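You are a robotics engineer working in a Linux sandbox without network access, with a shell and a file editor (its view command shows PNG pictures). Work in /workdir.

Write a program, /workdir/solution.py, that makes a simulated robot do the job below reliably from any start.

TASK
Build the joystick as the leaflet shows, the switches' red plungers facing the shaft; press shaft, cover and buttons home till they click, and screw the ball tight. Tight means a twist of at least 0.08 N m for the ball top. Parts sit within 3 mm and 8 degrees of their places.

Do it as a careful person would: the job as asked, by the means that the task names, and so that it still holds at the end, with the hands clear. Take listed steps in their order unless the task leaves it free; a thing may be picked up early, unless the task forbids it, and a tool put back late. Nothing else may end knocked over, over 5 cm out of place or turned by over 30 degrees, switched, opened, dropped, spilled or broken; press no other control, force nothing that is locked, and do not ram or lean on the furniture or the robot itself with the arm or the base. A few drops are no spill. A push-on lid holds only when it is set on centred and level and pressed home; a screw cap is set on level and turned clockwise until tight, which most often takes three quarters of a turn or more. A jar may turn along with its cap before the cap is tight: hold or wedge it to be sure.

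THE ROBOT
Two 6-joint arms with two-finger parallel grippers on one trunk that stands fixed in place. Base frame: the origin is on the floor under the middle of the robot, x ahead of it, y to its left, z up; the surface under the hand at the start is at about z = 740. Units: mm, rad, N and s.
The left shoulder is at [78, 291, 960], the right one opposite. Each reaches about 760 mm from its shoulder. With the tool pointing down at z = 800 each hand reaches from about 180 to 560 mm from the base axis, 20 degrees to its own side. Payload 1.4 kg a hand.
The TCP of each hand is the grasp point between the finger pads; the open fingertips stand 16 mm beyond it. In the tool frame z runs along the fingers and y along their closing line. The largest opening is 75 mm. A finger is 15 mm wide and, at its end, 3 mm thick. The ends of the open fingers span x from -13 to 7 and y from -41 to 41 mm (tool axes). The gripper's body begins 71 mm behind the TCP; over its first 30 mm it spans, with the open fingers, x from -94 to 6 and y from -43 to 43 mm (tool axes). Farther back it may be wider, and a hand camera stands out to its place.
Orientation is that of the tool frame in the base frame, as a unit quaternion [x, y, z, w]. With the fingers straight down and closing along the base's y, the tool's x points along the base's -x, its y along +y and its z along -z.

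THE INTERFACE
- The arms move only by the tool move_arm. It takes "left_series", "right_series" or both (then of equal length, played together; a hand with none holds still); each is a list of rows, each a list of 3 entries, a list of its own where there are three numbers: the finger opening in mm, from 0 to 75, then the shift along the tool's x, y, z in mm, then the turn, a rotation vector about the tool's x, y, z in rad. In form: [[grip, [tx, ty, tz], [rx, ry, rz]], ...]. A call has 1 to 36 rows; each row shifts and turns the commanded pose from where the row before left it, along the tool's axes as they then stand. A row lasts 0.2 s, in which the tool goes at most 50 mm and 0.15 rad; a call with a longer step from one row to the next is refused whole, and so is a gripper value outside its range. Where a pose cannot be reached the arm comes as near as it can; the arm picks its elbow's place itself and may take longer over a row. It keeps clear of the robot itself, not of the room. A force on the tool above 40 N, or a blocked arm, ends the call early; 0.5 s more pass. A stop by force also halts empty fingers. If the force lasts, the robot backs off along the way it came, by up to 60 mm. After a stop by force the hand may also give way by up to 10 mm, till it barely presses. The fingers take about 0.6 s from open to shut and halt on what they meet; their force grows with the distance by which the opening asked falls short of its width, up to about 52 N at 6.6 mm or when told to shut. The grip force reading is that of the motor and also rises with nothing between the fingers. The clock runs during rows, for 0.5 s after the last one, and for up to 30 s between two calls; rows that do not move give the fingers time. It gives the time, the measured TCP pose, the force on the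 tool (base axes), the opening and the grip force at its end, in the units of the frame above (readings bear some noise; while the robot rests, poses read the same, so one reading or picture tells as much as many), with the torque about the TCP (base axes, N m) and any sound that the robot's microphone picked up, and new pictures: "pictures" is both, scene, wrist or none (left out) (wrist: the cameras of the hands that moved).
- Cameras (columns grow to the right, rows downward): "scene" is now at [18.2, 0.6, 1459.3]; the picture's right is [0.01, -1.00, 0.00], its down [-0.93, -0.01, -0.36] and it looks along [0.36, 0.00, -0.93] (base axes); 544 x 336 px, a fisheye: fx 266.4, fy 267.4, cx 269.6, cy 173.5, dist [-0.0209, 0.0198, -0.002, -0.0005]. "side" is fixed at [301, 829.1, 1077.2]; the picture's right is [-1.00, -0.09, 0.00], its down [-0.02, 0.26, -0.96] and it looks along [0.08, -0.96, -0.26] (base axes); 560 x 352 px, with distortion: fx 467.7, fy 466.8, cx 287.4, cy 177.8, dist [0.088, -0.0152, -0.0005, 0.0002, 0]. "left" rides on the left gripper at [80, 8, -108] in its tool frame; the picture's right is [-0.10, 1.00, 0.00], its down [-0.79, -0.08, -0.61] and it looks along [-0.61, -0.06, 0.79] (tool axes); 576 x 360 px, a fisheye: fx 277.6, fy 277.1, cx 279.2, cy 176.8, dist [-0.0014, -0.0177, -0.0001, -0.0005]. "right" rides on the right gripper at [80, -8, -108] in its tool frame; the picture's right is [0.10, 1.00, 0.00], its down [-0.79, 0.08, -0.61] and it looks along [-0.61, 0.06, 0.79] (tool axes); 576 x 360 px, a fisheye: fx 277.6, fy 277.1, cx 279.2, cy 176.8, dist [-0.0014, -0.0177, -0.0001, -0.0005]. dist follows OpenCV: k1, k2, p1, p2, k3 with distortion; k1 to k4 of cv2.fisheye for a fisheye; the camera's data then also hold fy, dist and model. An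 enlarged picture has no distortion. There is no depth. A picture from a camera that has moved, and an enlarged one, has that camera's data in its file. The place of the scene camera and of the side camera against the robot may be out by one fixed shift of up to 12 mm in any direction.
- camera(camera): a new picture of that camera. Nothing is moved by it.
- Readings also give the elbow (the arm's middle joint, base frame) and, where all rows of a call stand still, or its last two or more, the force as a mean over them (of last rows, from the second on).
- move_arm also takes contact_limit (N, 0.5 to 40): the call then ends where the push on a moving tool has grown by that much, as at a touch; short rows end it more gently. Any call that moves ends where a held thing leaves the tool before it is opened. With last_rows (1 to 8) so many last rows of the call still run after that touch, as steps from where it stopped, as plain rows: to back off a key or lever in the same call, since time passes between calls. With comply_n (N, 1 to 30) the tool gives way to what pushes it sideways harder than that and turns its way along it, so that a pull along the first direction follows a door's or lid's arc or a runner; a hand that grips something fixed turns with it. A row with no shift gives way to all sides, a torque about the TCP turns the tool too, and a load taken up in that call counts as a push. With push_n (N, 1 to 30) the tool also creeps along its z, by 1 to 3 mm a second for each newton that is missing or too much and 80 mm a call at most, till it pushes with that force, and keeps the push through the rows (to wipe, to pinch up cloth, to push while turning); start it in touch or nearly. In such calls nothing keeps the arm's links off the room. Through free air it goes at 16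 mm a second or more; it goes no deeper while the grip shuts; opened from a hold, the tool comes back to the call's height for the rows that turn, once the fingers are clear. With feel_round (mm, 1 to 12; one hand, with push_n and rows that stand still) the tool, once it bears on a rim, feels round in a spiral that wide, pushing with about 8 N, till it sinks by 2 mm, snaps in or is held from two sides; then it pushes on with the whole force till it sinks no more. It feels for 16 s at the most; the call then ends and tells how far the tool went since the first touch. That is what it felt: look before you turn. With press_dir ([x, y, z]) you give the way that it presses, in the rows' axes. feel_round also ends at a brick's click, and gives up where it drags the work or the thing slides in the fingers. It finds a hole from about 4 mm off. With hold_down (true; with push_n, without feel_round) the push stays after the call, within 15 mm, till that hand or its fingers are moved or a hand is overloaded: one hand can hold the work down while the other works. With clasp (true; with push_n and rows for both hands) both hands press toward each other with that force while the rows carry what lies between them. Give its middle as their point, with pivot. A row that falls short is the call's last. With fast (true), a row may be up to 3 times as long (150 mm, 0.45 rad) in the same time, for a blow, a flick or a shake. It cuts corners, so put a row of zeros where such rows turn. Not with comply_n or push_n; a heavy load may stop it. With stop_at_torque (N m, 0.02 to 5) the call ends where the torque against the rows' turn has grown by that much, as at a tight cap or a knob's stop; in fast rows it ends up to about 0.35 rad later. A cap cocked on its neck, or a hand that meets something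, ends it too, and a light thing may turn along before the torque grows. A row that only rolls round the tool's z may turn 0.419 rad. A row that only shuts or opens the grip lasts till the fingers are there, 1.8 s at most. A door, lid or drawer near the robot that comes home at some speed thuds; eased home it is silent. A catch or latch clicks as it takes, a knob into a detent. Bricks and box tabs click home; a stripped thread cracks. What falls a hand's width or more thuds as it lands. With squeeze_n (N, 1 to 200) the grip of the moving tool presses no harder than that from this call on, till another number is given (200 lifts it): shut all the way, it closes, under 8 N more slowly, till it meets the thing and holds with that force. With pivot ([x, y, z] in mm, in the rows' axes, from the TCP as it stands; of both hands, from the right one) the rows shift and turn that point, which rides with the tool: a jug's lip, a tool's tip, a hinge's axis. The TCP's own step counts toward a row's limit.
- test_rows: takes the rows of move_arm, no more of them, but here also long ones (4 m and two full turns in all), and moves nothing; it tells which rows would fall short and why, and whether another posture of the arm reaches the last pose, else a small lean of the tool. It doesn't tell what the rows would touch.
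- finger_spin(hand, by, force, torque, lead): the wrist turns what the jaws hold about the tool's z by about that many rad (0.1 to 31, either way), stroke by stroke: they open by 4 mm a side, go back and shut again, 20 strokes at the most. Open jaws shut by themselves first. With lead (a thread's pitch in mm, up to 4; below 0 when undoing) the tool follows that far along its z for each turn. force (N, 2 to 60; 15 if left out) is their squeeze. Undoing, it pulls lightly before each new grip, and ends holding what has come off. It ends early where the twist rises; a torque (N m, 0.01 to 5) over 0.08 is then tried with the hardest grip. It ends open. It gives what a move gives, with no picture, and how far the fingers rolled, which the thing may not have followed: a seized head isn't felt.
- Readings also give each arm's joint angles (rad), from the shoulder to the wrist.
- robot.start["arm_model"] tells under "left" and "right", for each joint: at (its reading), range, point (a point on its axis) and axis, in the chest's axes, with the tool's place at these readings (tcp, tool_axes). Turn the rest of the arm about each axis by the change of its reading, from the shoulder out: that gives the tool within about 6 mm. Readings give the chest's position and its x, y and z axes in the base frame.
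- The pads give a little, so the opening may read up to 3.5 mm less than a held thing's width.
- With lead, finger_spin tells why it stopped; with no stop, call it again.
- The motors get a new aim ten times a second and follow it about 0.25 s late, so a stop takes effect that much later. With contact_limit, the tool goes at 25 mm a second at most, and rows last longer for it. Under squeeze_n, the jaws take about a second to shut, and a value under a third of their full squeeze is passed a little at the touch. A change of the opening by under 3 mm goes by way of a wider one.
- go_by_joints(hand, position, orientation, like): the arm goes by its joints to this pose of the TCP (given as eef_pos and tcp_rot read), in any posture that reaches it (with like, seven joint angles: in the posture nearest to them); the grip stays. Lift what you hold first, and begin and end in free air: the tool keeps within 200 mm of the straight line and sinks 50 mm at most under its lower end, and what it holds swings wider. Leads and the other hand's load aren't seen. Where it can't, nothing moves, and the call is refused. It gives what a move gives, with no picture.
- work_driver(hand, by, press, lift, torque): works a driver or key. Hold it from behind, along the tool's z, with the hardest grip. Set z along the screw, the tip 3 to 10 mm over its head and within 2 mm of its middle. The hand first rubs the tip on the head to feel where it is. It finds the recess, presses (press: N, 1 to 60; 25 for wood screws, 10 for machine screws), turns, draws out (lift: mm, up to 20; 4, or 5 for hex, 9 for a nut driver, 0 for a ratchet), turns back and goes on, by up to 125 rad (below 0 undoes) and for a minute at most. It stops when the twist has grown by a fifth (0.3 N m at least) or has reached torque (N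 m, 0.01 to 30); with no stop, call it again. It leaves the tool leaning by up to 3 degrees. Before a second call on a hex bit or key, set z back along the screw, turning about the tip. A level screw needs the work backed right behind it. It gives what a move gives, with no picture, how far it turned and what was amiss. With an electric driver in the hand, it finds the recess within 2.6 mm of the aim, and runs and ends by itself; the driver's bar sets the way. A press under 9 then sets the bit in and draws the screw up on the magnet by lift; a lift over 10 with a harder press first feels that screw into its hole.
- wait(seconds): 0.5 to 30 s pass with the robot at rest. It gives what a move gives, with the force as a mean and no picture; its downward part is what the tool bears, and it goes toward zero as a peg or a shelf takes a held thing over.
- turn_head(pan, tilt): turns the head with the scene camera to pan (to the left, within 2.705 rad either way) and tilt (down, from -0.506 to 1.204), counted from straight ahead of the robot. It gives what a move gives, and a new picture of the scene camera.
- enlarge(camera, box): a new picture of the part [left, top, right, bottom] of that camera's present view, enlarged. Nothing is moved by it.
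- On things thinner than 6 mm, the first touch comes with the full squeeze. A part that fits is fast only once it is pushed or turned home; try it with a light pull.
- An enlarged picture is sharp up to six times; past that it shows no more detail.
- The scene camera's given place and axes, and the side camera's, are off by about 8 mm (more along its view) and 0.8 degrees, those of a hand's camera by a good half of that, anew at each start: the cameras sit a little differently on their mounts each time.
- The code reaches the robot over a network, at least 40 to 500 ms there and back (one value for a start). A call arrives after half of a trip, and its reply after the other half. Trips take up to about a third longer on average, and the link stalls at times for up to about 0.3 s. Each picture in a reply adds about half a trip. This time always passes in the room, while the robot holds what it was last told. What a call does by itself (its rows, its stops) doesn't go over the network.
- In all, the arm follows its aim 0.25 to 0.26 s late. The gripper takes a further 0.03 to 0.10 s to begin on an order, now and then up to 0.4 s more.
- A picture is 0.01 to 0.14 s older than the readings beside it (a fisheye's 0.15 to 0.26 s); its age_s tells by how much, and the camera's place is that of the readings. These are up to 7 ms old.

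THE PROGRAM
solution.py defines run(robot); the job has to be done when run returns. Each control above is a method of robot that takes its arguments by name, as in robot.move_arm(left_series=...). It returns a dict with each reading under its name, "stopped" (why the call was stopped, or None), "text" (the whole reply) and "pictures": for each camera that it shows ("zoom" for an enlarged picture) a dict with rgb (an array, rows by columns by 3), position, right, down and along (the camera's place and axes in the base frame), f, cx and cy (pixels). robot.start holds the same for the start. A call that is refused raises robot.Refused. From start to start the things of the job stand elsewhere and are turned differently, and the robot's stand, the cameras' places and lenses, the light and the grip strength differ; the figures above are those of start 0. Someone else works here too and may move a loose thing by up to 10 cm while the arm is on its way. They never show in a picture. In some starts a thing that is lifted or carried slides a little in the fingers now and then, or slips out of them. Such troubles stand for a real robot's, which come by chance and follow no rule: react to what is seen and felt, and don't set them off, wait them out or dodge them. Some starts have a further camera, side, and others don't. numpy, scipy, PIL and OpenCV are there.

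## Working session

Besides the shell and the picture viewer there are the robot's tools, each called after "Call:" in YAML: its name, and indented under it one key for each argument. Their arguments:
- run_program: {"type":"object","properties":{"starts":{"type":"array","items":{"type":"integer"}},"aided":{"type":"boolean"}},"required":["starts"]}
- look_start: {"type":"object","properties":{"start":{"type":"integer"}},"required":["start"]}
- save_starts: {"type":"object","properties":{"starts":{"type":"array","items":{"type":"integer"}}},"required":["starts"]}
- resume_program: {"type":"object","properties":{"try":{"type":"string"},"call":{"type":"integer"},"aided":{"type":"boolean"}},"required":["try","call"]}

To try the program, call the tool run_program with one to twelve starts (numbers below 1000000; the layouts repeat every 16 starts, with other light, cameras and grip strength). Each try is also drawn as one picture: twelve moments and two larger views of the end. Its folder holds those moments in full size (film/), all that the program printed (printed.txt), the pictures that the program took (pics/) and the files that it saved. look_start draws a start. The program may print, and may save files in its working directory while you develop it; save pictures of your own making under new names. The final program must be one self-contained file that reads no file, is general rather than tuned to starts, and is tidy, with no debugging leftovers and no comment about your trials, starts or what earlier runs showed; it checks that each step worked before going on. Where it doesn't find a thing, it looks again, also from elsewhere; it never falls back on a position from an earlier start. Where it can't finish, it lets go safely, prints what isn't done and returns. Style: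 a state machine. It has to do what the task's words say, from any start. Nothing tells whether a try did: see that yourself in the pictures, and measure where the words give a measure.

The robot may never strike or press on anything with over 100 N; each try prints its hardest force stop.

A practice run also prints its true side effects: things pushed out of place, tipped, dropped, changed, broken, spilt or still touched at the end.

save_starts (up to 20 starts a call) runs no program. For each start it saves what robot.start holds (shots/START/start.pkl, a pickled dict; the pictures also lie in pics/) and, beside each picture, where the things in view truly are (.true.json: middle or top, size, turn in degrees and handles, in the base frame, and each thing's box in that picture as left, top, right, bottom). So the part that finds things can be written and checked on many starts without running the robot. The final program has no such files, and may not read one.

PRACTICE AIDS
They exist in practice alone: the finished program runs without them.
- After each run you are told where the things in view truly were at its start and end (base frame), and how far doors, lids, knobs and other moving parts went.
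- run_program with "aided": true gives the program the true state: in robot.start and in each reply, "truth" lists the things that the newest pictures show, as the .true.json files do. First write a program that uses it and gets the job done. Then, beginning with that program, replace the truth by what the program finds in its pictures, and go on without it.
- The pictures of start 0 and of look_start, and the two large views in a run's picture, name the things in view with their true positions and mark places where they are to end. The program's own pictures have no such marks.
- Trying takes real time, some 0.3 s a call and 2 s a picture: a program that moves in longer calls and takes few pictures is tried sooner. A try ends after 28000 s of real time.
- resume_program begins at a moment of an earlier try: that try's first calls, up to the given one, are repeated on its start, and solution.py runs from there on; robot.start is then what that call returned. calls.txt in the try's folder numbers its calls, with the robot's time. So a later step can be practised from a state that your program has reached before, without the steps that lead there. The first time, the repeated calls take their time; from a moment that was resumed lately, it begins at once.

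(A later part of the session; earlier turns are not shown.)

```bash
cd /workdir && cat src/i_job.py
```

```text
# ----------------------------------------------------------------------------
# The job: a state machine in which each state returns the next one
# ----------------------------------------------------------------------------

PATIENCE = 6  # troubles that one step may have
THREAD = 6.0  # the length of the ball's thread, at 1 mm a turn
FORCES = (4, 8, 12, 17, 23)  # N, tried in turn on a part that has to click
TIGHT = 0.17  # N m beyond the running torque


@dataclass(eq=False)
class Step:
    name: str
    kind: Kind
    seat: np.ndarray  # in the base's frame
    catches: tuple  # heights above the seat at which the part can catch on something
    clear: float  # the height above the seat at which it is brought in
    drop: float = 0.0  # the height above the seat at which it is let go
    clicks: bool = False
    done: bool = False
    troubles: int = 0
    relays: int = 0
    regripped: bool = False
    doubted: bool = False  # one look has missed the part in its seat


def leaflet_steps():
    return [*[Step(f"switch {k + 1}", SWITCH, seat, (9.5,), 26)
              for k, seat in enumerate(SWITCH_SEATS)],
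            Step("shaft", SHAFT, pose([*AXIS, 13]), (11.5,), 36, clicks=True),
            Step("ring", RING, pose([*AXIS, SOCKET_TOP]), (78.5, 68.5), 94, drop=11),
            Step("cover", COVER, pose([0, 0, 12]), (58, 15), 120, clicks=True),
            *[Step(f"button {k + 1}", BUTTON, pose([*hole, 28]), (18,), 34, drop=5, clicks=True)
              for k, hole in enumerate(BUTTON_HOLES)],
            Step("sleeve", SLEEVE, pose([*AXIS, 61]), (42, 32), 58),
            Step("ball", BALL, pose([*AXIS, 95]), (8,), 24, drop=THREAD)]


class Job:
    def __init__(self, robot):
        self.robot, self.world = robot, World()
        self.eyes = Eyes(robot, self.world)
        self.arms = {hand: Arm(robot, self.world, hand) for hand in SIDES}
        self.base, self.steps = self.world.the(BASE), leaflet_steps()
        self.world.the(SHAFT).sit(self.world.the(HOLDER), SHAFT_IN_HOLDER)
        self.arm = self.plan = self.stroke = None
        self.seat = self.goal = pose()  # the part's seat in the base's frame, and as last seen
        self.catches, self.attempts = [], 0
        self.turned, self.torques = 0.0, []

    @property
    def step(self):
        return next((step for step in self.steps if not step.done), None)

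    @property
    def resting(self):
        """The part that was left in its seat and is not yet known to be home."""
        return next(iter(self.base.riders[sum(step.done for step in self.steps):]), None)

    def run(self, state):
        while state:
            checkpoint(self, state)  #D
            try:
                state = state()
            except (Trouble, self.robot.Refused, np.linalg.LinAlgError) as trouble:
                print(f"Trouble in {state.__name__}: {trouble}")
                state = self.after_trouble(state, trouble)
        undone = [step.name for step in self.steps if not step.done]
        print("Not done: " + ", ".join(undone) if undone else "The joystick is built.")

    def after_trouble(self, state, trouble):
        if state == self.finish:
            return None
        if self.step is None or state == self.give_up:
            return self.finish
        self.step.troubles += 1
        if self.step.troubles > PATIENCE:
            return self.give_up
        if state == self.fetch and self.step.troubles % 3 == 0 and not self.arm.load:
            self.plan.part.lose()  # it may have been knocked over
            self.plan.part.leads = [below(self.arm.tool[:3, 3])]
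            return self.recover
        return self.choose if isinstance(trouble, Outdated) else self.recover

    # -- helpers --

    def use(self, arm):
        for other in self.arms.values():
            if other is not arm:
                other.park()
        self.arm = arm
        return arm

    def loose_parts(self):
        """The parts that the step can use; one that has fallen comes first."""
        parts = [part for part in self.world.all(self.step.kind)
                 if part.known and part.host is not self.base]
        return [part for part in parts if part.leads] or parts

    def present_grip(self, arm):
        return Grips(self.world, arm.load).only(arm.hand, self.plan.hold, inverse(arm.held))

    def headroom(self):
        """How far the open hand has to rise to be clear of the part and of its seat."""
        step, part = self.step, self.plan.part
        shaft = step.catches[0] - step.drop if part.kind is RING and part.host else 0
        hold = self.plan.hold
        return max(part.kind.height - hold.point[2], shaft, 30 * hold.righting) + 21

    def look_at_seat(self, radius=60):
        """Measure the held part and its seat in one picture."""
        arm, kind = self.arm, self.step.kind
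        middle = apply(arm.tool @ arm.held, UP * kind.height / 3)
        view = arm.view(middle, max(radius, kind.radius + 15))
        self.eyes.see_load(arm, view)
        self.goal = self.eyes.see(view, self.base, 0.4 if kind is COVER else 0.5) @ self.seat

    def miss(self):
        return difference(self.arm.tool @ self.arm.held, self.goal)

    def above_seat(self, height, aside=(0, 0)):
        """The tool's pose that has the held part so high above its seat."""
        return shifted(self.goal, [*aside, height]) @ inverse(self.arm.held)

    def clicked(self):
        return self.step.clicks and self.world.click

    def press(self, tool):
        """Push harder and harder till the part clicks, as far as the arm's posture allows."""
        for force in FORCES:
            if self.clicked() or force > max(FORCES[0], self.arm.strength()):
                break
            self.arm.push(tool, force)
            log("press", None, [], force, difference(self.arm.tool, tool) * DEG, self.arm.force)  #D

    def let_go(self):
        arm = self.arm
        arm.let_go(Clutter(self.world, arm.load).opening(arm.tool, self.plan.hold.spread)[0])
        arm.ease(shifted(arm.tool, UP * self.headroom()), 5, learn=False)

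    def leave(self):
        """Let go of the part in its seat."""
        short = max(0, self.miss()[2] - self.step.drop)
        self.arm.load.sit(self.base, shifted(self.seat, UP * short))
        self.world.doubt(self.base, 1.0, 0.01)
        self.let_go()

    def get_clear(self):
        """Rise out of the work; the hand keeps its part unless that is gone or fast in the base."""
        arm = self.arm
        if arm is None or arm.parked:
            return
        if arm.load and not arm.load.host and arm.has(self.plan.hold):
            miss = self.miss()
            if norm(miss[:2]) < 20 and miss[2] < self.step.catches[0] + 3 and arm.tug():
                self.leave()
        elif arm.load or arm.grip < arm.gap - 2:
            if arm.load and not arm.load.host:
                self.note_fall()
            arm.let_go(arm.gap + 12)
        arm.withdraw()

    def note_fall(self):
        """A small part may now lie anyhow; the cover is on the shaft, or else easy to find."""
        part = self.arm.load
        if part.kind is not COVER:
            part.leads = [below(apply(self.arm.tool @ self.arm.held, part.kind.spot))]
        elif not self.plan.relay and norm(self.miss()[:2]) < 8:
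            part.sit(self.base, self.seat)

    # -- states: getting to know the bench --

    def prepare(self):
        for arm in self.arms.values():
            arm.park()
            arm.calibrate()
        return self.survey

    def survey(self):
        for arm in self.arms.values():
            arm.park()
        self.eyes.scan_from_head()
        return self.look_around

    def look_around(self):
        """Look with the hands' cameras for what the head did not find."""
        for (x, z, tilt), arm in product(((300, 1000, 0.0), (440, 960, 0.4)), self.arms.values()):
            if any(not thing.kind.rough for thing in self.world.missing()):
                self.use(arm).travel(hand_down([x, 190 * arm.side, z], 0, tilt),
                                     None if arm.load else 75)
                self.eyes.scan_from_hand(arm, below(apply(arm.tool, [-30, 0, 240]))).partial()
        if self.base.pose is None:
            raise Trouble("the base is not found")
        return self.sight

    def sight(self):
        """Each arm looks at a thing from high above, which ties it to the head's view."""
        for arm in self.arms.values():
            if not arm.tied:
                root = swivel_point(arm.side)
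                thing = min((thing for thing in self.world.standing() if not thing.kind.rough),
                            key=lambda thing: abs(norm(thing.pose[:2, 3] - root[:2]) - 380)
                            + {BASE: 0, COVER: 100}.get(thing.kind, 200))
                away = (thing.pose[:3, 3] - root) * [1, 1, 0]
                stand = root + away * min(1, 400 / norm(away)) + UP * -70
                tilt = np.clip((norm(away) - 450) / 400, 0, 0.5)
                self.use(arm).travel(hand_down(stand, math.atan2(away[1], away[0]), tilt), 75)
                self.eyes.see(arm.view(thing.pose[:3, 3], thing.kind.radius + 35), thing)
                arm.tied = True
        return self.choose

    def seek(self):
        """Look for a fallen part from several sides, till a second look bears out a first."""
        part = self.world.fallen()
        for count, lead in enumerate(part.leads):
            sides = vantages(self.world, lead + UP * 15, 105 + part.kind.reach)
            for look, (hand, tool) in enumerate(islice(sides, 5)):
                arm = self.use(self.arms[hand])
                arm.travel(tool, 75)
                with suppress(Trouble):
                    if part.known:
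                        middle = apply(part.pose, UP * part.kind.height / 2)
                        self.eyes.see(arm.view(middle, part.kind.reach + 25), part, 0.6)
                        return self.place_fallen(part)
                self.eyes.hunt(arm, part, lead)
                if not part.known and look >= (0 if count else 2):
                    break
            part.lose()
        part.leads = []
        raise Trouble(f"the {part.kind.name} is not found")

    def place_fallen(self, part):
        """The part is either in its seat already or lies loose."""
        step, found = self.step, inverse(self.base.pose) @ part.pose
        part.leads = [below(part.pose[:3, 3])]
        seat = min(turned(step.kind, step.seat), key=lambda seat: norm(difference(found, seat)[3:]))
        miss = difference(found, seat)
        log("fallen", None, [], part.kind.name, part.pose[:3, 3], round(lean(part.pose) * 57.3), miss * DEG)  #D
        truth(self.robot, True)  #D
        if (part.kind is step.kind and norm(miss[:2]) < 4 and abs(miss[2]) < step.drop + 5
                and norm(miss[3:]) < 0.2):
            self.seat, part.leads = seat, []
            part.sit(self.base, shifted(seat, UP * max(0, miss[2] - step.drop)))
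        return self.choose

    # -- states: taking a part --

    def choose(self):
        step = self.step
        if step is None:
            return self.finish
        if any(arm.load for arm in self.arms.values()):
            return self.choose_again
        if self.world.fallen():
            return self.seek
        if self.resting:
            return self.reach_ball if step.kind is BALL else self.revisit
        planner, parts = Planner(self.world, step), self.loose_parts()
        if not parts:
            for part in self.world.missing():
                if part.kind is step.kind and step.troubles:
                    part.leads = [below(self.base.pose[:3, 3])]
            raise Trouble(f"no {step.kind.name} is found")
        for caution in (1.0, 0.4):
            self.world.caution = caution
            if plan := planner.best(parts, self.steps):
                break
        if plan is None or plan.relay and step.relays > 7:
            raise Trouble(f"no hand can bring the {step.kind.name} to its place")
        self.plan = plan
        log("plan", None, [], step.name, plan.part.kind.name, plan.hand, plan.hold.point, round(math.asin(-plan.grasp[2, 0]), 2), round(plan.cost, 2), plan.part.place[:3, 3], plan.relay, plan.hold.skew, self.world.caution)  #D
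        return self.fetch

    def choose_again(self):
        """With a part still in the hand: try its seat anew, or set it down for a fresh hold."""
        arm = self.use(self.arms[self.plan.hand])
        planner = Planner(self.world, self.step)
        grips = self.present_grip(arm)
        onward = arm.load.kind is self.step.kind and planner.to_seat(grips)
        if arm.load.kind is SHAFT and (onward or not self.plan.hold.righting):
            onward = onward or self.plan
        elif not onward or self.step.troubles % 2 == 0 or self.plan.hold.righting:
            onward = planner.to_bench(grips, self.base.pose[:3, 3]) or onward
        if not onward:
            raise Trouble(f"there is no place for the {arm.load.kind.name}")
        self.plan = onward
        return self.set_down if onward.relay else self.carry

    def fetch(self):
        plan, part = self.plan, self.plan.part
        arm, carrier = self.use(self.arms[plan.hand]), part.host or part
        planned, grasp = part.place, plan.grasp
        gap = Clutter(self.world, part).opening(planned @ grasp, plan.hold.spread)[0]
        above = self.headroom() + 3
        arm.travel(shifted(planned @ grasp, UP * above), min(75, gap + 16))
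        arm.grip = gap
        for border, height in ((28, above - 10), (12, 0)):
            if plan.hold.righting:
                view = arm.view(apply(part.place, part.kind.spot), part.kind.reach + border + 8)
            else:
                view = arm.view(part.place[:3, 3], carrier.kind.radius + border)
            self.eyes.see(view, carrier)
            if (norm(difference(part.place, planned)[3:]) > 0.3 or not all(
                    arm.reaches(shifted(part.place @ grasp, UP * up)) for up in (0, 20))):
                raise Outdated(f"the {part.kind.name} stands otherwise than was planned for")
            miss = arm.ease(shifted(part.place @ grasp, UP * height))
        log("down", None, [], miss * DEG, arm.droop * 1e3)  #D
        for _ in range(2):
            if np.abs(miss[:3]).max() > 1.3:
                miss = arm.ease(part.place @ grasp)
                log("down", None, [], miss * DEG, arm.droop * 1e3)  #D
        if np.abs(miss[:3]).max() > 5:
            raise Trouble(f"the fingers do not get round the {part.kind.name}")
        arm.take_hold(part, part.place, plan.hold)
        arm.play([arm.aimed(q) for q in arm.line(shifted(arm.tool, UP * 20), 4)])
        if plan.hold.righting:
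            arm.withdraw()
            return self.choose_again
        return self.set_down if plan.relay else self.carry

    def tip_up(self):
        """Put a toppled part down as near to upright as the hand can turn it, and let it settle."""
        arm, part = self.arm, self.arm.load
        tool = self.plan.target @ inverse(arm.held)
        arm.travel(shifted(tool, UP * 70))
        arm.ease(tool, 4, learn=False)
        arm.push(tool, 1.0)
        log("tip", None, [], round(lean(arm.tool @ arm.held) * 57.3), difference(arm.tool, tool) * DEG)  #D
        part.leads = [below(apply(self.plan.target, part.kind.spot))]
        self.step.relays += 1
        self.let_go()
        arm.withdraw()
        return self.choose

    def set_down(self):
        if self.plan.hold.righting:
            return self.tip_up()
        arm, target = self.arm, self.plan.target
        part = arm.load
        arm.travel(shifted(target, UP * 20) @ inverse(arm.held))
        self.eyes.see_load(arm, arm.view((arm.tool @ arm.held)[:3, 3], part.kind.radius + 28))
        arm.ease(shifted(target, UP * -1) @ inverse(arm.held), learn=False)
        arm.push(target @ inverse(arm.held), 1.5)
        stands = arm.tool @ arm.held
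        self.world.put(part, pose([*stands[:2, 3], TABLE], yaw=heading(stands)), 3, 0.1)
        self.let_go()
        self.step.relays += 1
        self.eyes.see(arm.view(part.pose[:3, 3], part.kind.radius + 28), part)
        return self.choose

    # -- states: fitting a part --

    def carry(self):
        arm, step = self.arm, self.step
        self.seat = min(turned(step.kind, step.seat), key=lambda seat: abs(wrap(
            heading(self.base.pose @ seat) - heading(self.plan.target))))
        self.goal = self.base.pose @ self.seat
        self.catches, self.attempts, self.world.click = list(step.catches), 0, False
        if step.kind is COVER:
            return self.peer
        arm.travel(self.above_seat(step.clear))
        self.look_at_seat()
        return self.align

    def peer(self):
        """The cover will hide the base, so look at that from a little to one side."""
        arm, over = self.arm, self.above_seat(self.step.clear)
        facing = heading(over @ pose(matrix=FLIP))
        asides = [shifted(over, rot(UP * (facing + turn)) @ [far, 0, 0])
                  for turn, far in ((0, 55), (0.8, 60), (-0.8, 60), (1.6, 65), (-1.6, 65))]
        arm.travel(next(filter(arm.reaches, asides), over))
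        view = arm.view(self.base.pose[:3, 3], 115)
        self.eyes.see_load(arm, view)
        self.goal = self.eyes.see(view, self.base) @ self.seat
        arm.travel(self.above_seat(self.step.clear))
        return self.align

    def align(self):
        for _ in range(3):
            self.arm.ease(self.above_seat(self.catches[0] + 5), 3.5)
            self.look_at_seat()
            log("hover", None, [], self.miss() * DEG, self.arm.droop * 1e3)  #D
            if norm(self.miss()[:2]) < 1.4:
                break
        return self.insert

    def insert(self):
        """Try the part lightly at its next catch; each new attempt aims a little aside."""
        arm, catch = self.arm, self.catches[0]
        asides = [(0, 0), (0, 0), *circle(1.2, count=5)]
        if self.attempts >= len(asides):
            raise Trouble(f"the {self.step.name} does not go in")
        tool = self.above_seat(catch - 3, asides[self.attempts])
        arm.ease(tool, 1.5, learn=False)
        arm.push(tool, 2.5)
        self.world.doubt(self.base, 0.5, 0.005)
        log("peck", None, [], self.miss() * DEG, arm.force)  #D
        if self.step.kind is BALL:
            return self.start_thread
        if self.miss()[2] > catch - 2.2 or norm(self.miss()[:2]) > 10:
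            self.attempts += 1
            return self.align
        self.catches.pop(0)
        return self.align if self.catches else self.lower

    def lower(self):
        arm, step = self.arm, self.step
        tool = self.above_seat(step.drop)
        arm.ease(tool, 2.5, learn=False)
        if step.drop:
            if self.miss()[2] > step.drop + 5:
                arm.push(tool, 2.5)
            log("low", None, [], self.miss() * DEG, arm.force)  #D
            return self.try_again if self.miss()[2] > step.drop + 5 else self.release
        if step.clicks:
            self.press(tool)
        else:
            arm.push(tool, FORCES[0])
        if self.clicked():
            return self.release
        if step.clicks and arm.strength() < FORCES[2] and not step.regripped:
            step.regripped = True
            self.leave()
            return self.revisit
        self.look_at_seat()
        miss = self.miss()
        log("seen", None, [], miss * DEG, arm.force)  #D
        if norm(miss[:2]) > 2.2 or miss[2] > (1.5 if step.clicks else 5.5) or norm(miss[3:]) > 0.12:
            return self.try_again
        return self.release if not step.clicks or arm.tug() else self.try_again

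    def try_again(self):
        self.catches = self.catches or list(self.step.catches[-1:])
        self.attempts += 1
        self.arm.ease(shifted(self.arm.tool, UP * (self.catches[0] + 5 - self.miss()[2])), 3.5)
        return self.align

    def release(self):
        self.leave()
        if self.step.kind is BUTTON:
            return self.press_home
        return self.accept if self.step.clicks else self.check

    def revisit(self):
        """Come back to a part that rests in its seat, with the hold that suits the seat best."""
        part, step = self.resting, self.step
        place = shifted(part.place, UP * step.drop)
        if not (plan := Grips(self.world, part).at(place).plan([place])):
            raise Trouble(f"no hand reaches the {step.name}")
        self.plan, arm = plan, self.use(self.arms[plan.hand])
        arm.held = inverse(plan.grasp)
        gap = Clutter(self.world, part).opening(place @ plan.grasp, plan.hold.width)[0]
        arm.travel(shifted(place @ plan.grasp, UP * self.headroom()), gap)
        log("revisit", None, [], plan.hand, round(math.asin(-plan.grasp[2, 0]), 2), plan.cost)  #D
        return self.take_again if step.clicks and not step.drop else self.check

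    def take_again(self):
        arm, part = self.arm, self.resting
        self.eyes.see(arm.view(part.place[:3, 3], BASE.radius + 15), self.base, 0.4)
        arm.ease(part.place @ self.plan.grasp)
        arm.take_hold(part, part.place, self.plan.hold)
        self.catches = []
        self.look_at_seat()
        return self.lower

    def press_home(self):
        """Press on the top of the part with the shut fingers, harder and harder till it clicks."""
        arm = self.arm
        arm.set_grip(1)
        tips = apply(arm.tool, box((-5.5, 5.3), [0], [TIP]))
        top = apply(self.goal, UP * (self.step.kind.height + np.ptp(tips[:, 2]) / 2))
        touch = shifted(arm.tool, top - tips.mean(0))
        arm.ease(shifted(touch, UP * 7), 3.5)
        self.press(touch)
        arm.ease(shifted(touch, UP * 22), 5, learn=False)
        arm.set_grip(self.plan.hold.width + 14)
        self.world.doubt(self.base, 1.0, 0.01)
        return self.accept if self.clicked() else self.check

    def check(self):
        arm, step, part = self.arm, self.step, self.resting
        found = self.eyes.see_seated(arm.view(part.place[:3, 3], 50), part, self.seat)
        if found is None or found[2, 3] < self.seat[2, 3] - 4.5:
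            if step.doubted:
                part.lose()
            step.doubted = not step.doubted
            raise Trouble(f"the {step.name} is not seen in its place")
        miss = difference(found, self.seat)
        home = (miss[2] < (3 if step.kind is SWITCH else 4.5) and norm(miss[:2]) < 2.8
                and norm(miss[3:]) < 0.13)
        if home and not step.clicks:
            return self.accept
        place, self.goal = self.base.pose @ found, self.base.pose @ self.seat
        arm.ease(shifted(place, UP * max(0, step.drop - miss[2] - 2)) @ inverse(arm.held))
        arm.take_hold(part, place, self.plan.hold)
        if home and arm.tug():
            self.leave()
            return self.accept
        return self.try_again

    def accept(self):
        self.resting.sit(self.base, self.seat)
        self.step.done, self.world.click = True, False
        truth(self.robot)  #D
        return self.choose

    # -- states: screwing the ball on --

    def start_thread(self):
        """Turn the ball as far as this hold allows, and try it with a light pull."""
        arm, miss = self.arm, self.miss()
        if norm(miss[:2]) > 2.8 or miss[2] > THREAD + 3.5:
            return self.try_again
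        tool, centre = arm.tool, apply(arm.tool @ arm.held, BALL_CENTRE)
        angles = np.arange(0, 2.3, 0.1)
        room = turning_room(self.world, arm.hand, tool, centre, angles[1:])
        angle = angles[(room + [False]).index(False)]
        for start, end in pieces(angle, 0.45):
            arm.swing(tool, centre, start, end, 3)
        if not arm.tug():
            arm.swing(shifted(tool, UP * 10), centre, angle + 0.01, 0, 0)
            return self.try_again
        self.turned = angle
        self.leave()
        return self.reach_ball

    def ball_centre(self, base):
        height = max(0, THREAD - self.turned / (2 * math.pi))
        return apply(base @ self.step.seat, BALL_CENTRE) + UP * height

    def reach_ball(self):
        self.world.doubt(self.base, 1.5, 0.02)
        centre = self.ball_centre(self.base.pose)
        self.stroke = best_stroke(self.world, centre)
        if self.stroke is None:
            raise Trouble("no hand can turn the ball")
        arm = self.use(self.arms[self.stroke.hand])
        arm.travel(shifted(self.stroke.first, centre + UP * 40), STROKE_GAP + 10)
        log("stroke", None, [], self.stroke.hand, math.asin(-self.stroke.first[2, 0]), self.stroke.angle)  #D
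        if self.ball_height() is None:
            self.resting.lose()
            raise Trouble("the ball is not on the shaft")
        return self.screw

    def ball_height(self):
        """How far above its seat the ball is seen; None if it is not there."""
        view = self.arm.view(apply(self.base.pose, [*AXIS, 70]), 80)
        found = self.eyes.see_seated(view, self.resting, self.step.seat)
        return None if found is None else found[2, 3] - self.step.seat[2, 3]

    def screw(self):
        """One stroke of the wrist round the shaft, in pieces between which the torque is read."""
        arm, stroke = self.arm, self.stroke
        if self.turned > 2 * math.pi * (THREAD + 5):
            raise Trouble("the ball does not get tight")
        self.world.doubt(self.base, 0.7, 0.007)
        view = arm.view(apply(self.base.pose, [*AXIS, 50]), 75)
        centre = self.ball_centre(self.eyes.see(view, self.base))
        tool = shifted(stroke.first, centre)
        arm.grip = STROKE_GAP
        arm.ease(tool, 4)
        arm.set_grip(0)
        if abs(arm.gap - BALL.holds[0].width + 1.5) > 3.5:
            raise Trouble("the ball is not between the fingers")
        near_end = self.turned + stroke.angle > 2 * math.pi * (THREAD - 0.8)
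        for start, end in pieces(stroke.angle, 0.2 if near_end else 0.4):
            arm.swing(tool, centre, start, end, 2)
            self.turned += end - start
            if self.resists():
                arm.swing(tool, centre, end, end + 0.06, 2)
                if self.resists():
                    return self.check_ball
        log("turned", None, [], self.turned, np.array(self.torques[-len(pieces(stroke.angle, 0.2 if near_end else 0.4)):]) * 100, arm.gap)  #D
        arm.let_go(STROKE_GAP)
        arm.swing(tool, centre, stroke.angle, 0, 0)
        return self.screw

    def resists(self):
        self.torques.append(self.arm.torque[2])
        return self.torques[-1] > TIGHT + np.clip(np.median(self.torques), 0.03, 0.12)

    def check_ball(self):
        """A ball that resists is tight only if it is all the way down."""
        arm = self.arm
        log("tight", None, [], self.turned, np.array(self.torques[-8:]) * 100)  #D
        arm.let_go(STROKE_GAP + 6)
        arm.ease(shifted(arm.tool, UP * 30), 5, learn=False)
        self.world.doubt(self.base, 5, 0.1)
        height = self.ball_height()
        if height is None or height > 2 and self.turned < 2 * math.pi * (THREAD - 0.7):
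            raise Trouble("the ball is not all the way down")
        self.step.done = True
        truth(self.robot)  #D
        return self.finish

    # -- states: troubles and the end --

    def recover(self):
        """Get the hand out of the work and look afresh."""
        self.get_clear()
        if self.resting and self.clicked():
            self.accept()
        for thing in self.world.standing():
            self.world.doubt(thing, 1.5, 0.02)
        return self.survey if self.arm else self.prepare

    def give_up(self):
        """Set down what a hand still holds."""
        self.get_clear()
        for arm in self.arms.values():
            if arm.load:
                grips = self.present_grip(self.use(arm))
                spots, costs = free_spots(self.world, grips, arm.tool[:3, 3])
                if plan := grips.plan(spots @ grips.attitude, extras=costs):
                    self.plan = plan
                    self.set_down()
        return self.finish

    def finish(self):
        self.get_clear()
        for arm in self.arms.values():
            arm.park()
        return None


def pieces(angle, size):
    """An angle cut into equal pieces of at most this size."""
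    cuts = np.linspace(0, angle, math.ceil(angle / size) + 1)
    return list(zip(cuts, cuts[1:]))
```

```bash
cd /workdir && cat src/h_eyes.py src/e_world.py
```

```text
# ----------------------------------------------------------------------------
# Looking
# ----------------------------------------------------------------------------


class Eyes:
    def __init__(self, robot, world):
        self.robot, self.world = robot, world

    def scan_from_head(self):
        scene = self.robot.turn_head(pan=0.0, tilt=1.05)["pictures"]["scene"]
        back = inverse(camera_pose(scene))
        boxes = [zoom_box(scene, apply(back, [x, y, TABLE]), 0.22)
                 for x, y in product((290, 570), (-270, 10, 290))]
        picture = top_view([self.robot.enlarge(camera="scene", box=box)["pictures"]["zoom"]
                            for box in boxes])
        view = View("scene", picture, picture.read)
        Survey(self.world, view).whole()
        log("survey", view, [(t.shape, Fit(self.world.expect(view, t)[0])) for t in self.world.standing()], [t.kind.name for t in self.world.missing()])  #D

    def scan_from_hand(self, arm, point):
        tiles = [arm.enlarge(point + arm.tool[:3, 1] * aside, 150) for aside in (-230, 0, 230)]
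        view = arm.as_view(top_view(tiles))
        log("survey", view, [(t.shape, Fit(self.world.expect(view, t)[0])) for t in self.world.standing()], [t.kind.name for t in self.world.missing()])  #D
        return Survey(self.world, view)

    def hunt(self, arm, part, lead):
        """Look round a point for a part that may lie any way round, and on anything."""
        part.lose()
        spots = self.scan_from_hand(arm, lead).patches_near(lead, part.kind)
        best = (0.0, None, None)
        for spot in [lead] * (part.kind is SHAFT) + spots:
            best = max(best, self.examine(arm, part, spot), key=lambda found: found[0])
            if best[2] and best[2].score > 0.75:
                break
        _, view, fit = best
        if fit and fit.score > 0.5:
            self.world.put_anyhow(part, self.world.camera(view) @ fit.pose)
            self.world.learn(view, part, part.shape, fit)

    def examine(self, arm, part, spot):
        """The best fit of the part on the line of sight to a spot: its weight, view and fit."""
        kind, shape = part.kind, part.shape
        step, shift = max(4.5, kind.reach / 7), 5 if kind.mark else kind.patch[2]
        view = arm.view(spot, 1.5 * kind.reach + shift + 10)
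        picture, camera = view.picture, self.world.camera(view)
        solids, back = self.world.solids_near(spot, part), inverse(camera)
        ray = spot + np.outer(np.linspace(0.25, 0, 25), camera[:3, 3] - spot)
        if solids:
            spot = ray[np.r_[outside(ray[:-1], solids) < 8, True].argmax()]
        starts = [back @ pose(spot, matrix) @ pose(-kind.spot) for matrix in kind.attitudes(step)]
        starts = picture.likeliest(shape, starts, shift, step / 2.8, 150)
        picture.blockers += placed(solids, back)
        spread = np.diag(np.r_[4, 4, 12, [0.2 if kind.topple else 0.002] * 3] ** 2)
        fits = [picture.refine(shape, at, at, spread, (14, 10, 8, 6, 4, 3, 2, 2)) for at in starts]
        others = [other.place for other in self.world.all(kind) if other.known]
        fits = [fit for fit in fits
                if all(norm((camera @ fit.pose - other)[:3, 3]) > 7 for other in others)]
        fit = max(fits, key=lambda fit: picture.weight(shape, fit), default=Fit(starts[0]))
        log("hunt", view, [(shape, fit)], kind.name, fit.score, fit.count, (camera @ fit.pose)[:3, 3], round(lean(camera @ fit.pose) * 57.3), spot)  #D
        return picture.weight(shape, fit), view, fit

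    def see(self, view, thing, least=GOOD_FIT):
        """Where a standing thing is according to this view, unless the hand's load hides it."""
        world, picture = self.world, view.picture
        own, expected = picture.blockers, world.expect(view, thing)[0]
        if world.arms[view.camera].load and len(picture.visible_edges(thing.shape, expected)[0]) < 30:
            return thing.pose
        solids = world.solids_near(thing.pose[:3, 3], thing)
        picture.blockers = own + placed(solids, inverse(world.camera(view)))
        fit = world.find(view, thing)
        if fit.score < least + 0.15:
            moved = world.find(view, thing, 5, 0.1 if thing.kind.period else 0)
            if moved.score > max(fit.score + 0.12, GOOD_FIT + 0.1):
                world.doubt(thing, 5, 0.1)
                fit = moved
        log("see", view, [(thing.shape, fit)], thing.kind.name, round(fit.score, 2), fit.count, difference(world.camera(view) @ fit.pose, thing.pose) * DEG)  #D
        if fit.score < least:
            raise Trouble(f"the {thing.kind.name} is not where it was")
        seen = world.learn(view, thing, thing.shape, fit)
        picture.blockers = own
        return seen

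    def see_load(self, arm, view):
        """Measure how the held part sits in the fingers, and let it hide what is behind it."""
        kind, picture, base = arm.load.kind, view.picture, self.world.the(BASE)
        own, tool = picture.blockers, self.world.expect(view, None)[0]
        if base.pose is not None and kind is not COVER:
            picture.blockers = own + placed(base.shape.solids, self.world.expect(view, base)[0])
        expected = tool @ arm.held
        fit = max((self.fit_load(picture, kind, tool, tool @ held, arm.measured)
                   for held in (arm.held, *arm.alternatives)), key=lambda fit: fit.score)
        arm.alternatives = []
        log("load", view, [(kind.shape, fit)], kind.name, fit.score, fit.count, difference(inverse(tool) @ fit.pose, arm.held) * DEG)  #D
        if fit.count < 60 or arm.measured and 0.35 < fit.score < GOOD_FIT:
            fit = Fit(expected)
        elif fit.score < 0.45:
            raise Trouble(f"the {kind.name} is not seen in the fingers")
        arm.held, arm.measured = inverse(tool) @ fit.pose, arm.measured or fit.score > 0.75
        picture.blockers = own + placed(kind.shape.solids, fit.pose)

    @staticmethod
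    def fit_load(picture, kind, tool, expected, measured):
        """The part sits as expected unless it clearly fits better slid, or askew in the jaws."""
        def within(shift, turn, more=0.0):
            lever = np.eye(6)
            lever[:3, 3:] = np.cross(np.eye(3), apply(tool, [0, 0, 10]) - expected[:3, 3])
            spread = lever @ spread_of(tool, shift, turn) @ lever.T + more
            return picture.search(kind.shape, expected, spread, expected[:3, 2], kind.period, 6)

        if measured:
            fit = within([0.4, 0.3, 0.15], [0.004] * 3)
            slid = within([3, 0.5, 4], [0.01, 0.07, 0.04])
            log("slid", None, [], fit.score, slid.score, difference(inverse(tool) @ slid.pose, inverse(tool) @ expected) * DEG)  #D
            return slid if slid.score > max(fit.score + 0.12, 0.72) else fit
        fit = within([1.2, 0.5, 0.25], [0.01, 0.015, 0.015])
        slid = within([3, 0.5, 4], [0.01, 0.025, 0.04])
        log("slid", None, [], fit.score, slid.score, difference(inverse(tool) @ slid.pose, inverse(tool) @ expected) * DEG)  #D
        deeper = abs(difference(slid.pose, expected)[:3] @ tool[:3, 2])
        if slid.score > fit.score + (0.04 if deeper > 2.2 else 0.1):
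            fit = slid
        if fit.score < 0.65 and kind.period:
            askew = within([3, 1, 3], [0.01] * 3, spread_of(expected, [0] * 3, [0, 0, 0.3]))
            fit = askew if askew.score > fit.score + 0.1 else fit
        return fit

    def see_seated(self, view, part, seat):
        """The pose, in the base's frame, of a part that should be on a seat; None if unseen."""
        base, kind, picture = part.host, part.kind, view.picture
        own, back = picture.blockers, inverse(self.world.camera(view))
        picture.blockers = own + placed(kind.shape.solids, back @ base.pose @ seat)
        frame = self.see(view, base, 0.4)
        frame = inverse(self.world.camera(view)) @ frame
        picture.blockers = own + placed(base.kind.shape.solids, frame)
        for rider in base.riders:
            if rider is not part:
                picture.blockers += placed(rider.kind.shape.solids, frame @ rider.seat)
        spread = spread_of(frame, [0.6, 0.6, 4], [0.03, 0.03, 0.03])
        fit = picture.search(kind.shape, frame @ seat, spread, frame[:3, 2], kind.period)
        log("seated", view, [(kind.shape, fit)], kind.name, fit.score, fit.count, difference(inverse(frame) @ fit.pose, seat) * DEG)  #D
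        return inverse(frame) @ fit.pose if fit.score > 0.45 else None
# ----------------------------------------------------------------------------
# The world: one Kalman filter over the things' poses and the errors of arms and cameras
# ----------------------------------------------------------------------------

GOOD_FIT = 0.55
MOUNT_DOUBT = [3.5, 3.5, 5, 0.007, 0.007, 0.007]
ARM_DOUBT = [0.012, 0.02, 0.02, 0.025, 0.025, 0.07, 0.015, 0.015]  # six offsets, two sags
SCENE_DOUBT = [9, 9, 9, 0.012, 0.012, 0.012]


class Thing:
    """A thing on the bench. One that sits in another has a seat in its host's frame."""

    def __init__(self, kind, block):
        self.kind, self.block = kind, block
        self.pose = self.host = self.seat = None
        self.riders = []
        self.held = False
        self.leads = []  # where to look for it; it has some only if it may have toppled

    @property
    def known(self):
        return (self.host or self).pose is not None

    @property
    def toppled(self):
        return lean(self.place) > 0.15

    @property
    def place(self):
        return self.pose if self.host is None else self.host.pose @ self.seat

    @property
    def shape(self):
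        if not self.riders:
            return self.kind.shape
        shape = Shape(self.kind.shape.spacing).add(self.kind.shape, pose())
        for rider in self.riders:
            shape.add(rider.kind.shape, rider.seat, edges=rider.kind in (COVER, SHAFT))
        shape.skin = np.concatenate(
            [self.kind.shape.skin] + [apply(r.seat, r.kind.shape.skin) for r in self.riders])
        return shape

    def sit(self, host, seat):
        self.lose()
        self.host, self.seat = host, seat
        host.riders.append(self)

    def lose(self):
        if self.host:
            self.host.riders.remove(self)
        self.pose = self.host = self.seat = None


@dataclass
class View:
    """A picture, with the joint readings and the camera's nominal pose on its carrier."""
    camera: str
    picture: Picture
    mount: np.ndarray
    joints: np.ndarray = None


class World:
    def __init__(self):
        doubts = {"left": MOUNT_DOUBT + ARM_DOUBT, "right": MOUNT_DOUBT + ARM_DOUBT,
                  "scene": SCENE_DOUBT, **{k: [1] * 6 for k in range(len(KIT))}}
        ends = np.cumsum([len(doubt) for doubt in doubts.values()])
        self.blocks = {key: slice(end - len(doubts[key]), end) for key, end in zip(doubts, ends)}
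        self.covariance = np.diag(np.concatenate(list(doubts.values())) ** 2)
        self.trims = {camera: np.zeros(len(doubts[camera])) for camera in [*SIDES, "scene"]}
        self.things = [Thing(kind, self.blocks[k]) for k, kind in enumerate(KIT)]
        self.arms, self.bench, self.click = {}, None, False
        self.caution = 1.0  # the share of each thing's margin that the hands keep

    def listen(self, reply):
        heard = " ".join(line for line in reply["text"].splitlines() if "heard" in line)
        self.click |= "snap" in heard or "click" in heard
        return reply

    def all(self, kind):
        return [thing for thing in self.things if thing.kind is kind]

    def the(self, kind):
        return self.all(kind)[0]

    def standing(self):
        return [thing for thing in self.things if thing.pose is not None]

    def missing(self):
        """The things that are out of sight and presumably upright."""
        return [thing for thing in self.things if thing.pose is None
                and not (thing.host or thing.held or thing.leads)]

    def fallen(self):
        return next((thing for thing in self.things if thing.leads and not thing.known), None)

    def joint_errors(self, hand, q, trim=None):
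        """True minus read joint angles; shoulder and elbow sag with the arm's reach."""
        trim = self.trims[hand] if trim is None else trim
        fore = np.sin(q[..., 1] + q[..., 2])
        errors = np.zeros_like(q) + trim[6:12]
        errors[..., 1] += trim[12] * (np.sin(q[..., 1]) + fore - 1.2)
        errors[..., 2] += trim[13] * (fore - 0.7)
        return errors

    def readings(self, hand, tools):
        """What the joints will read when the tool truly has these poses."""
        q = joints_for(SIDES[hand], tools)
        return q - self.joint_errors(hand, q)

    def camera(self, view, trim=None):
        trim = self.trims[view.camera] if trim is None else trim
        mount = nudged(view.mount, trim[:6])
        if view.joints is None:
            return mount
        errors = self.joint_errors(view.camera, view.joints, trim)
        return forward(SIDES[view.camera], view.joints + errors) @ mount

    def put(self, thing, at, shift, turn):
        """Believe the thing to stand there, give or take so much sideways and in yaw."""
        thing.lose()
        thing.pose = at
        self.covariance[thing.block] = self.covariance[:, thing.block] = 0
        loose = 8 if thing.kind.rough else 1
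        doubt = np.array([shift, shift, 0.4 * loose, 0.004 * loose, 0.004 * loose,
                          turn if thing.kind.period else 0.01])
        self.covariance[thing.block, thing.block] = np.diag(doubt ** 2)

    def put_anyhow(self, thing, at):
        """Believe the thing to lie roughly like this, on whatever bears it."""
        self.put(thing, at, 0, 0)
        tip = 0.2 if thing.kind.topple else 0.002
        self.covariance[thing.block, thing.block] = spread_of(
            at, [15] * 3, [tip, tip, 0.2 if thing.kind.period else 0.01])

    def doubt(self, thing, shift, turn):
        more = np.array([shift, shift, 0.1, 0.001, 0.001, turn if thing.kind.period else 0])
        self.covariance[thing.block, thing.block] += np.diag(more ** 2)

    def expect(self, view, thing):
        """The thing's pose in the camera (None: the tool's), its slopes and its covariance."""
        def seen(trim):
            if thing is None:
                return inverse(nudged(view.mount, trim[:6]))
            return inverse(self.camera(view, trim)) @ thing.pose

        trim = self.trims[view.camera]
        expected = seen(trim)
        slopes = np.zeros((6, len(self.covariance)))
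        slopes[:, self.blocks[view.camera]] = np.transpose(
            [difference(seen(trim + step), expected) / 1e-4 for step in np.eye(len(trim)) * 1e-4])
        wobble = np.array([0.15] * 3 + [0.002] * 3)
        if thing is not None:
            slopes[:, thing.block] = np.kron(np.eye(2), self.camera(view)[:3, :3].T)
            wobble = np.array([0.7] * 3 + [0.003] * 3) * (2 if view.joints is None else 1)
            wobble *= 6 if thing.kind.rough else 1
        return expected, slopes, slopes @ self.covariance @ slopes.T + np.diag(wobble ** 2)

    def find(self, view, thing, shift=0.0, turn=0.0):
        """The best fit of a thing that may have moved by about so much."""
        expected, _, spread = self.expect(view, thing)
        up = self.camera(view)[2, :3]
        spread = spread + spread_of(inverse(self.camera(view)), [shift, shift, 0], [0, 0, turn])
        period = thing.kind.period if lean(thing.pose) < 0.3 else 2 * math.pi
        return view.picture.search(thing.shape, expected, spread, up, period)

    def learn(self, view, thing, shape, fit):
        """Take a fit into the filter; returns the pose as this very picture has it."""
        if thing is not None:
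            turn = heading(self.camera(view) @ fit.pose @ inverse(thing.pose))
            if abs(turn) > 0.15:
                thing.pose = nudged(thing.pose, np.r_[0, 0, 0, UP * turn])
        expected, slopes, spread = self.expect(view, thing)
        fit = view.picture.refine(shape, fit.pose, expected, spread, (3, 2, 2))
        gain = self.covariance @ slopes.T
        step = gain @ np.linalg.solve(spread, difference(fit.pose, expected))
        weight = np.linalg.solve(np.eye(6) + fit.information @ spread, fit.information)
        self.covariance -= gain @ (weight + weight.T) / 2 @ gain.T
        for camera, trim in self.trims.items():
            trim += step[self.blocks[camera]]
        for other in self.standing():
            other.pose = nudged(other.pose, step[other.block])
        return self.camera(view) @ fit.pose

    def solids_near(self, point, skip, reach=170):
        return [planes for other in self.standing()
                if other is not skip and not other.kind.rough
                and norm(other.pose[:3, 3] - point) < reach
                for planes in placed(other.shape.solids, other.pose)]


class Survey:
    """Checks the known things in a view from above, and looks for the missing ones."""

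    def __init__(self, world, view):
        self.world, self.view, self.picture = world, view, view.picture
        self.masks = colour_masks(self.picture)
        self.rim = cv2.convexHull(large_areas(self.masks["mat"], 0.15))
        bench = cv2.fillConvexPoly(np.zeros(self.picture.size[::-1], np.uint8), self.rim, 1)
        self.allowed = cv2.dilate(bench, np.ones((15, 161), np.uint8))
        self.free = np.ones_like(bench)

    def whole(self):
        """The view shows all of the bench."""
        world = self.world
        for thing in world.standing():
            fit = world.find(self.view, thing)
            if fit.score > GOOD_FIT and self.is_new(thing, fit):
                self.accept(thing, fit)
            else:
                thing.pose = None
        for thing in world.missing():
            self.discover(thing)
        if thing := world.fallen():
            thing.leads[1:] = [guess[:3, 3] for guess in self.guesses(thing.kind)[:4]]
        world.bench = self.on_level(self.rim[:, 0], 0)[:, :2]

    def partial(self):
        """The view shows a part of the bench."""
        for thing in self.world.standing():
            self.take_up(thing, Fit(self.world.expect(self.view, thing)[0]))
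        for thing in self.world.missing():
            if not thing.kind.rough:
                self.discover(thing)

    def on_level(self, pixels, height):
        """Where these pixels look at this height above the table."""
        camera = self.world.camera(self.view)
        flat = (np.atleast_2d(pixels) - self.picture.centre) / self.picture.focal
        rays = at_height(flat, 1) @ camera[:3, :3].T
        return camera[:3, 3] + rays * (TABLE + height - camera[2, 3]) / rays[:, 2:]

    def area(self, thing, fit):
        pixels = self.picture.pixels(apply(fit.pose, thing.kind.shape.skin)).clip(-9000, 9000)
        return cv2.fillConvexPoly(np.zeros_like(self.free), cv2.convexHull(np.int32(pixels)), 1)

    def is_new(self, thing, fit):
        """Whether the fit covers mostly what is neither mat nor a thing found before."""
        area = self.area(thing, fit)
        return (area * self.free * ~self.masks["mat"]).sum() > 0.45 * area.sum()

    def accept(self, thing, fit):
        self.world.learn(self.view, thing, thing.shape, fit)
        self.take_up(thing, fit)

    def take_up(self, thing, fit):
        self.free[cv2.dilate(self.area(thing, fit), np.ones((5, 5), np.uint8)) > 0] = 0
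        if thing.riders:
            self.picture.blockers += placed(thing.shape.solids, fit.pose)

    def leaflet_guess(self):
        """The largest light area stands on the edge that is nearest to the robot."""
        light = self.masks["light"] * self.free * self.allowed
        area = large_areas(light, 1)
        rim = area[np.roll(light, -4, 0)[area[:, 1], area[:, 0]] == 0]
        points = self.on_level(rim, 3)[:, :2]
        guesses = []
        for yaw in ladder(0.6, 0.01) if len(area) > 20000 else ():
            depth, side = (points @ rot(UP * yaw)[:2, :2]).T
            front = 3 * np.bincount((depth / 3).round().clip(0).astype(int)).argmax()
            edge = side[abs(depth - front) < 3]
            at = pose(yaw=yaw) @ pose([front + 94, np.median(edge), TABLE], yaw=-math.pi / 2)
            guesses.append((len(edge), at))
        return [max(guesses, key=lambda guess: guess[0])[1]] if guesses else []

    def guesses(self, kind):
        if kind is LEAFLET:
            return self.leaflet_guess()
        radius, height, _ = kind.patch
        scale = self.picture.focal / (self.picture.read[2, 3] - TABLE - height)
        clutter = (self.masks["light"] | self.masks["dark"]) * self.free
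        pixels = patches(self.masks[kind.colour] * self.free, clutter, radius * scale,
                         self.allowed, 6)
        return [pose([*self.on_level(pixel, height)[0, :2], TABLE], yaw=-math.pi / 2)
                for pixel in pixels]

    def patches_near(self, point, kind):
        """Patches of a kind's colour that are not its known parts', also on top of other things."""
        def disc(centre, size):
            pixel = self.picture.pixels(apply(inverse(self.world.camera(self.view)), centre))
            return cv2.circle(np.zeros_like(self.free), np.int32(pixel), round(size * scale), 1, -1)

        radius, height, _ = kind.patch
        scale = self.picture.focal / (self.picture.read[2, 3] - TABLE - height)
        mask = self.masks[kind.colour].copy()
        for other in self.world.all(kind):
            if other.known:
                mask[disc(apply(other.place, kind.spot), 1.7 * radius) > 0] = False
        pixels = patches(mask, np.zeros_like(mask), radius * scale, disc(point, 130), 4)
        return [self.on_level(pixel, height)[0] for pixel in pixels]

    def in_holder(self):
        """Whether the shaft is seen standing in its holder."""
        holder = self.world.the(HOLDER)
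        if holder.pose is None:
            return False
        expected = self.world.expect(self.view, holder)[0] @ SHAFT_IN_HOLDER
        spread = spread_of(expected, [1.5, 1.5, 1], [0.04, 0.04, 0.05])
        fit = self.picture.search(SHAFT.shape, expected, spread, expected[:3, 2], SHAFT.period)
        return fit.score > GOOD_FIT

    def discover(self, thing):
        kind, camera = thing.kind, self.world.camera(self.view)
        if kind is SHAFT and self.in_holder():
            thing.sit(self.world.the(HOLDER), SHAFT_IN_HOLDER)
            return
        turn = {LEAFLET: 0.015, FEEDER: 0.1}.get(kind, 3 if kind.period else 0.01)
        best, slack = Fit(None), kind.patch[2] / 2.5
        covered = any(rider.kind is COVER for rider in thing.riders)
        for guess in self.guesses(COVER if covered else kind):
            expected = inverse(camera) @ guess
            spread = spread_of(expected, [slack, slack, 3], [0.012, 0.012, turn])
            fit = self.picture.search(thing.shape, expected, spread, camera[2, :3], kind.period, 8)
            if fit.merit > best.merit and self.is_new(thing, fit):
                best = fit
            if best.score > 0.8:
                break
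        if best.score > {LEAFLET: 0.1, FEEDER: 0.4, RING: 0.45}.get(kind, GOOD_FIT):
            at = camera @ best.pose
            self.world.put(thing, pose([*at[:2, 3], TABLE], yaw=heading(at)), 100, 1)
            self.accept(thing, best)
```

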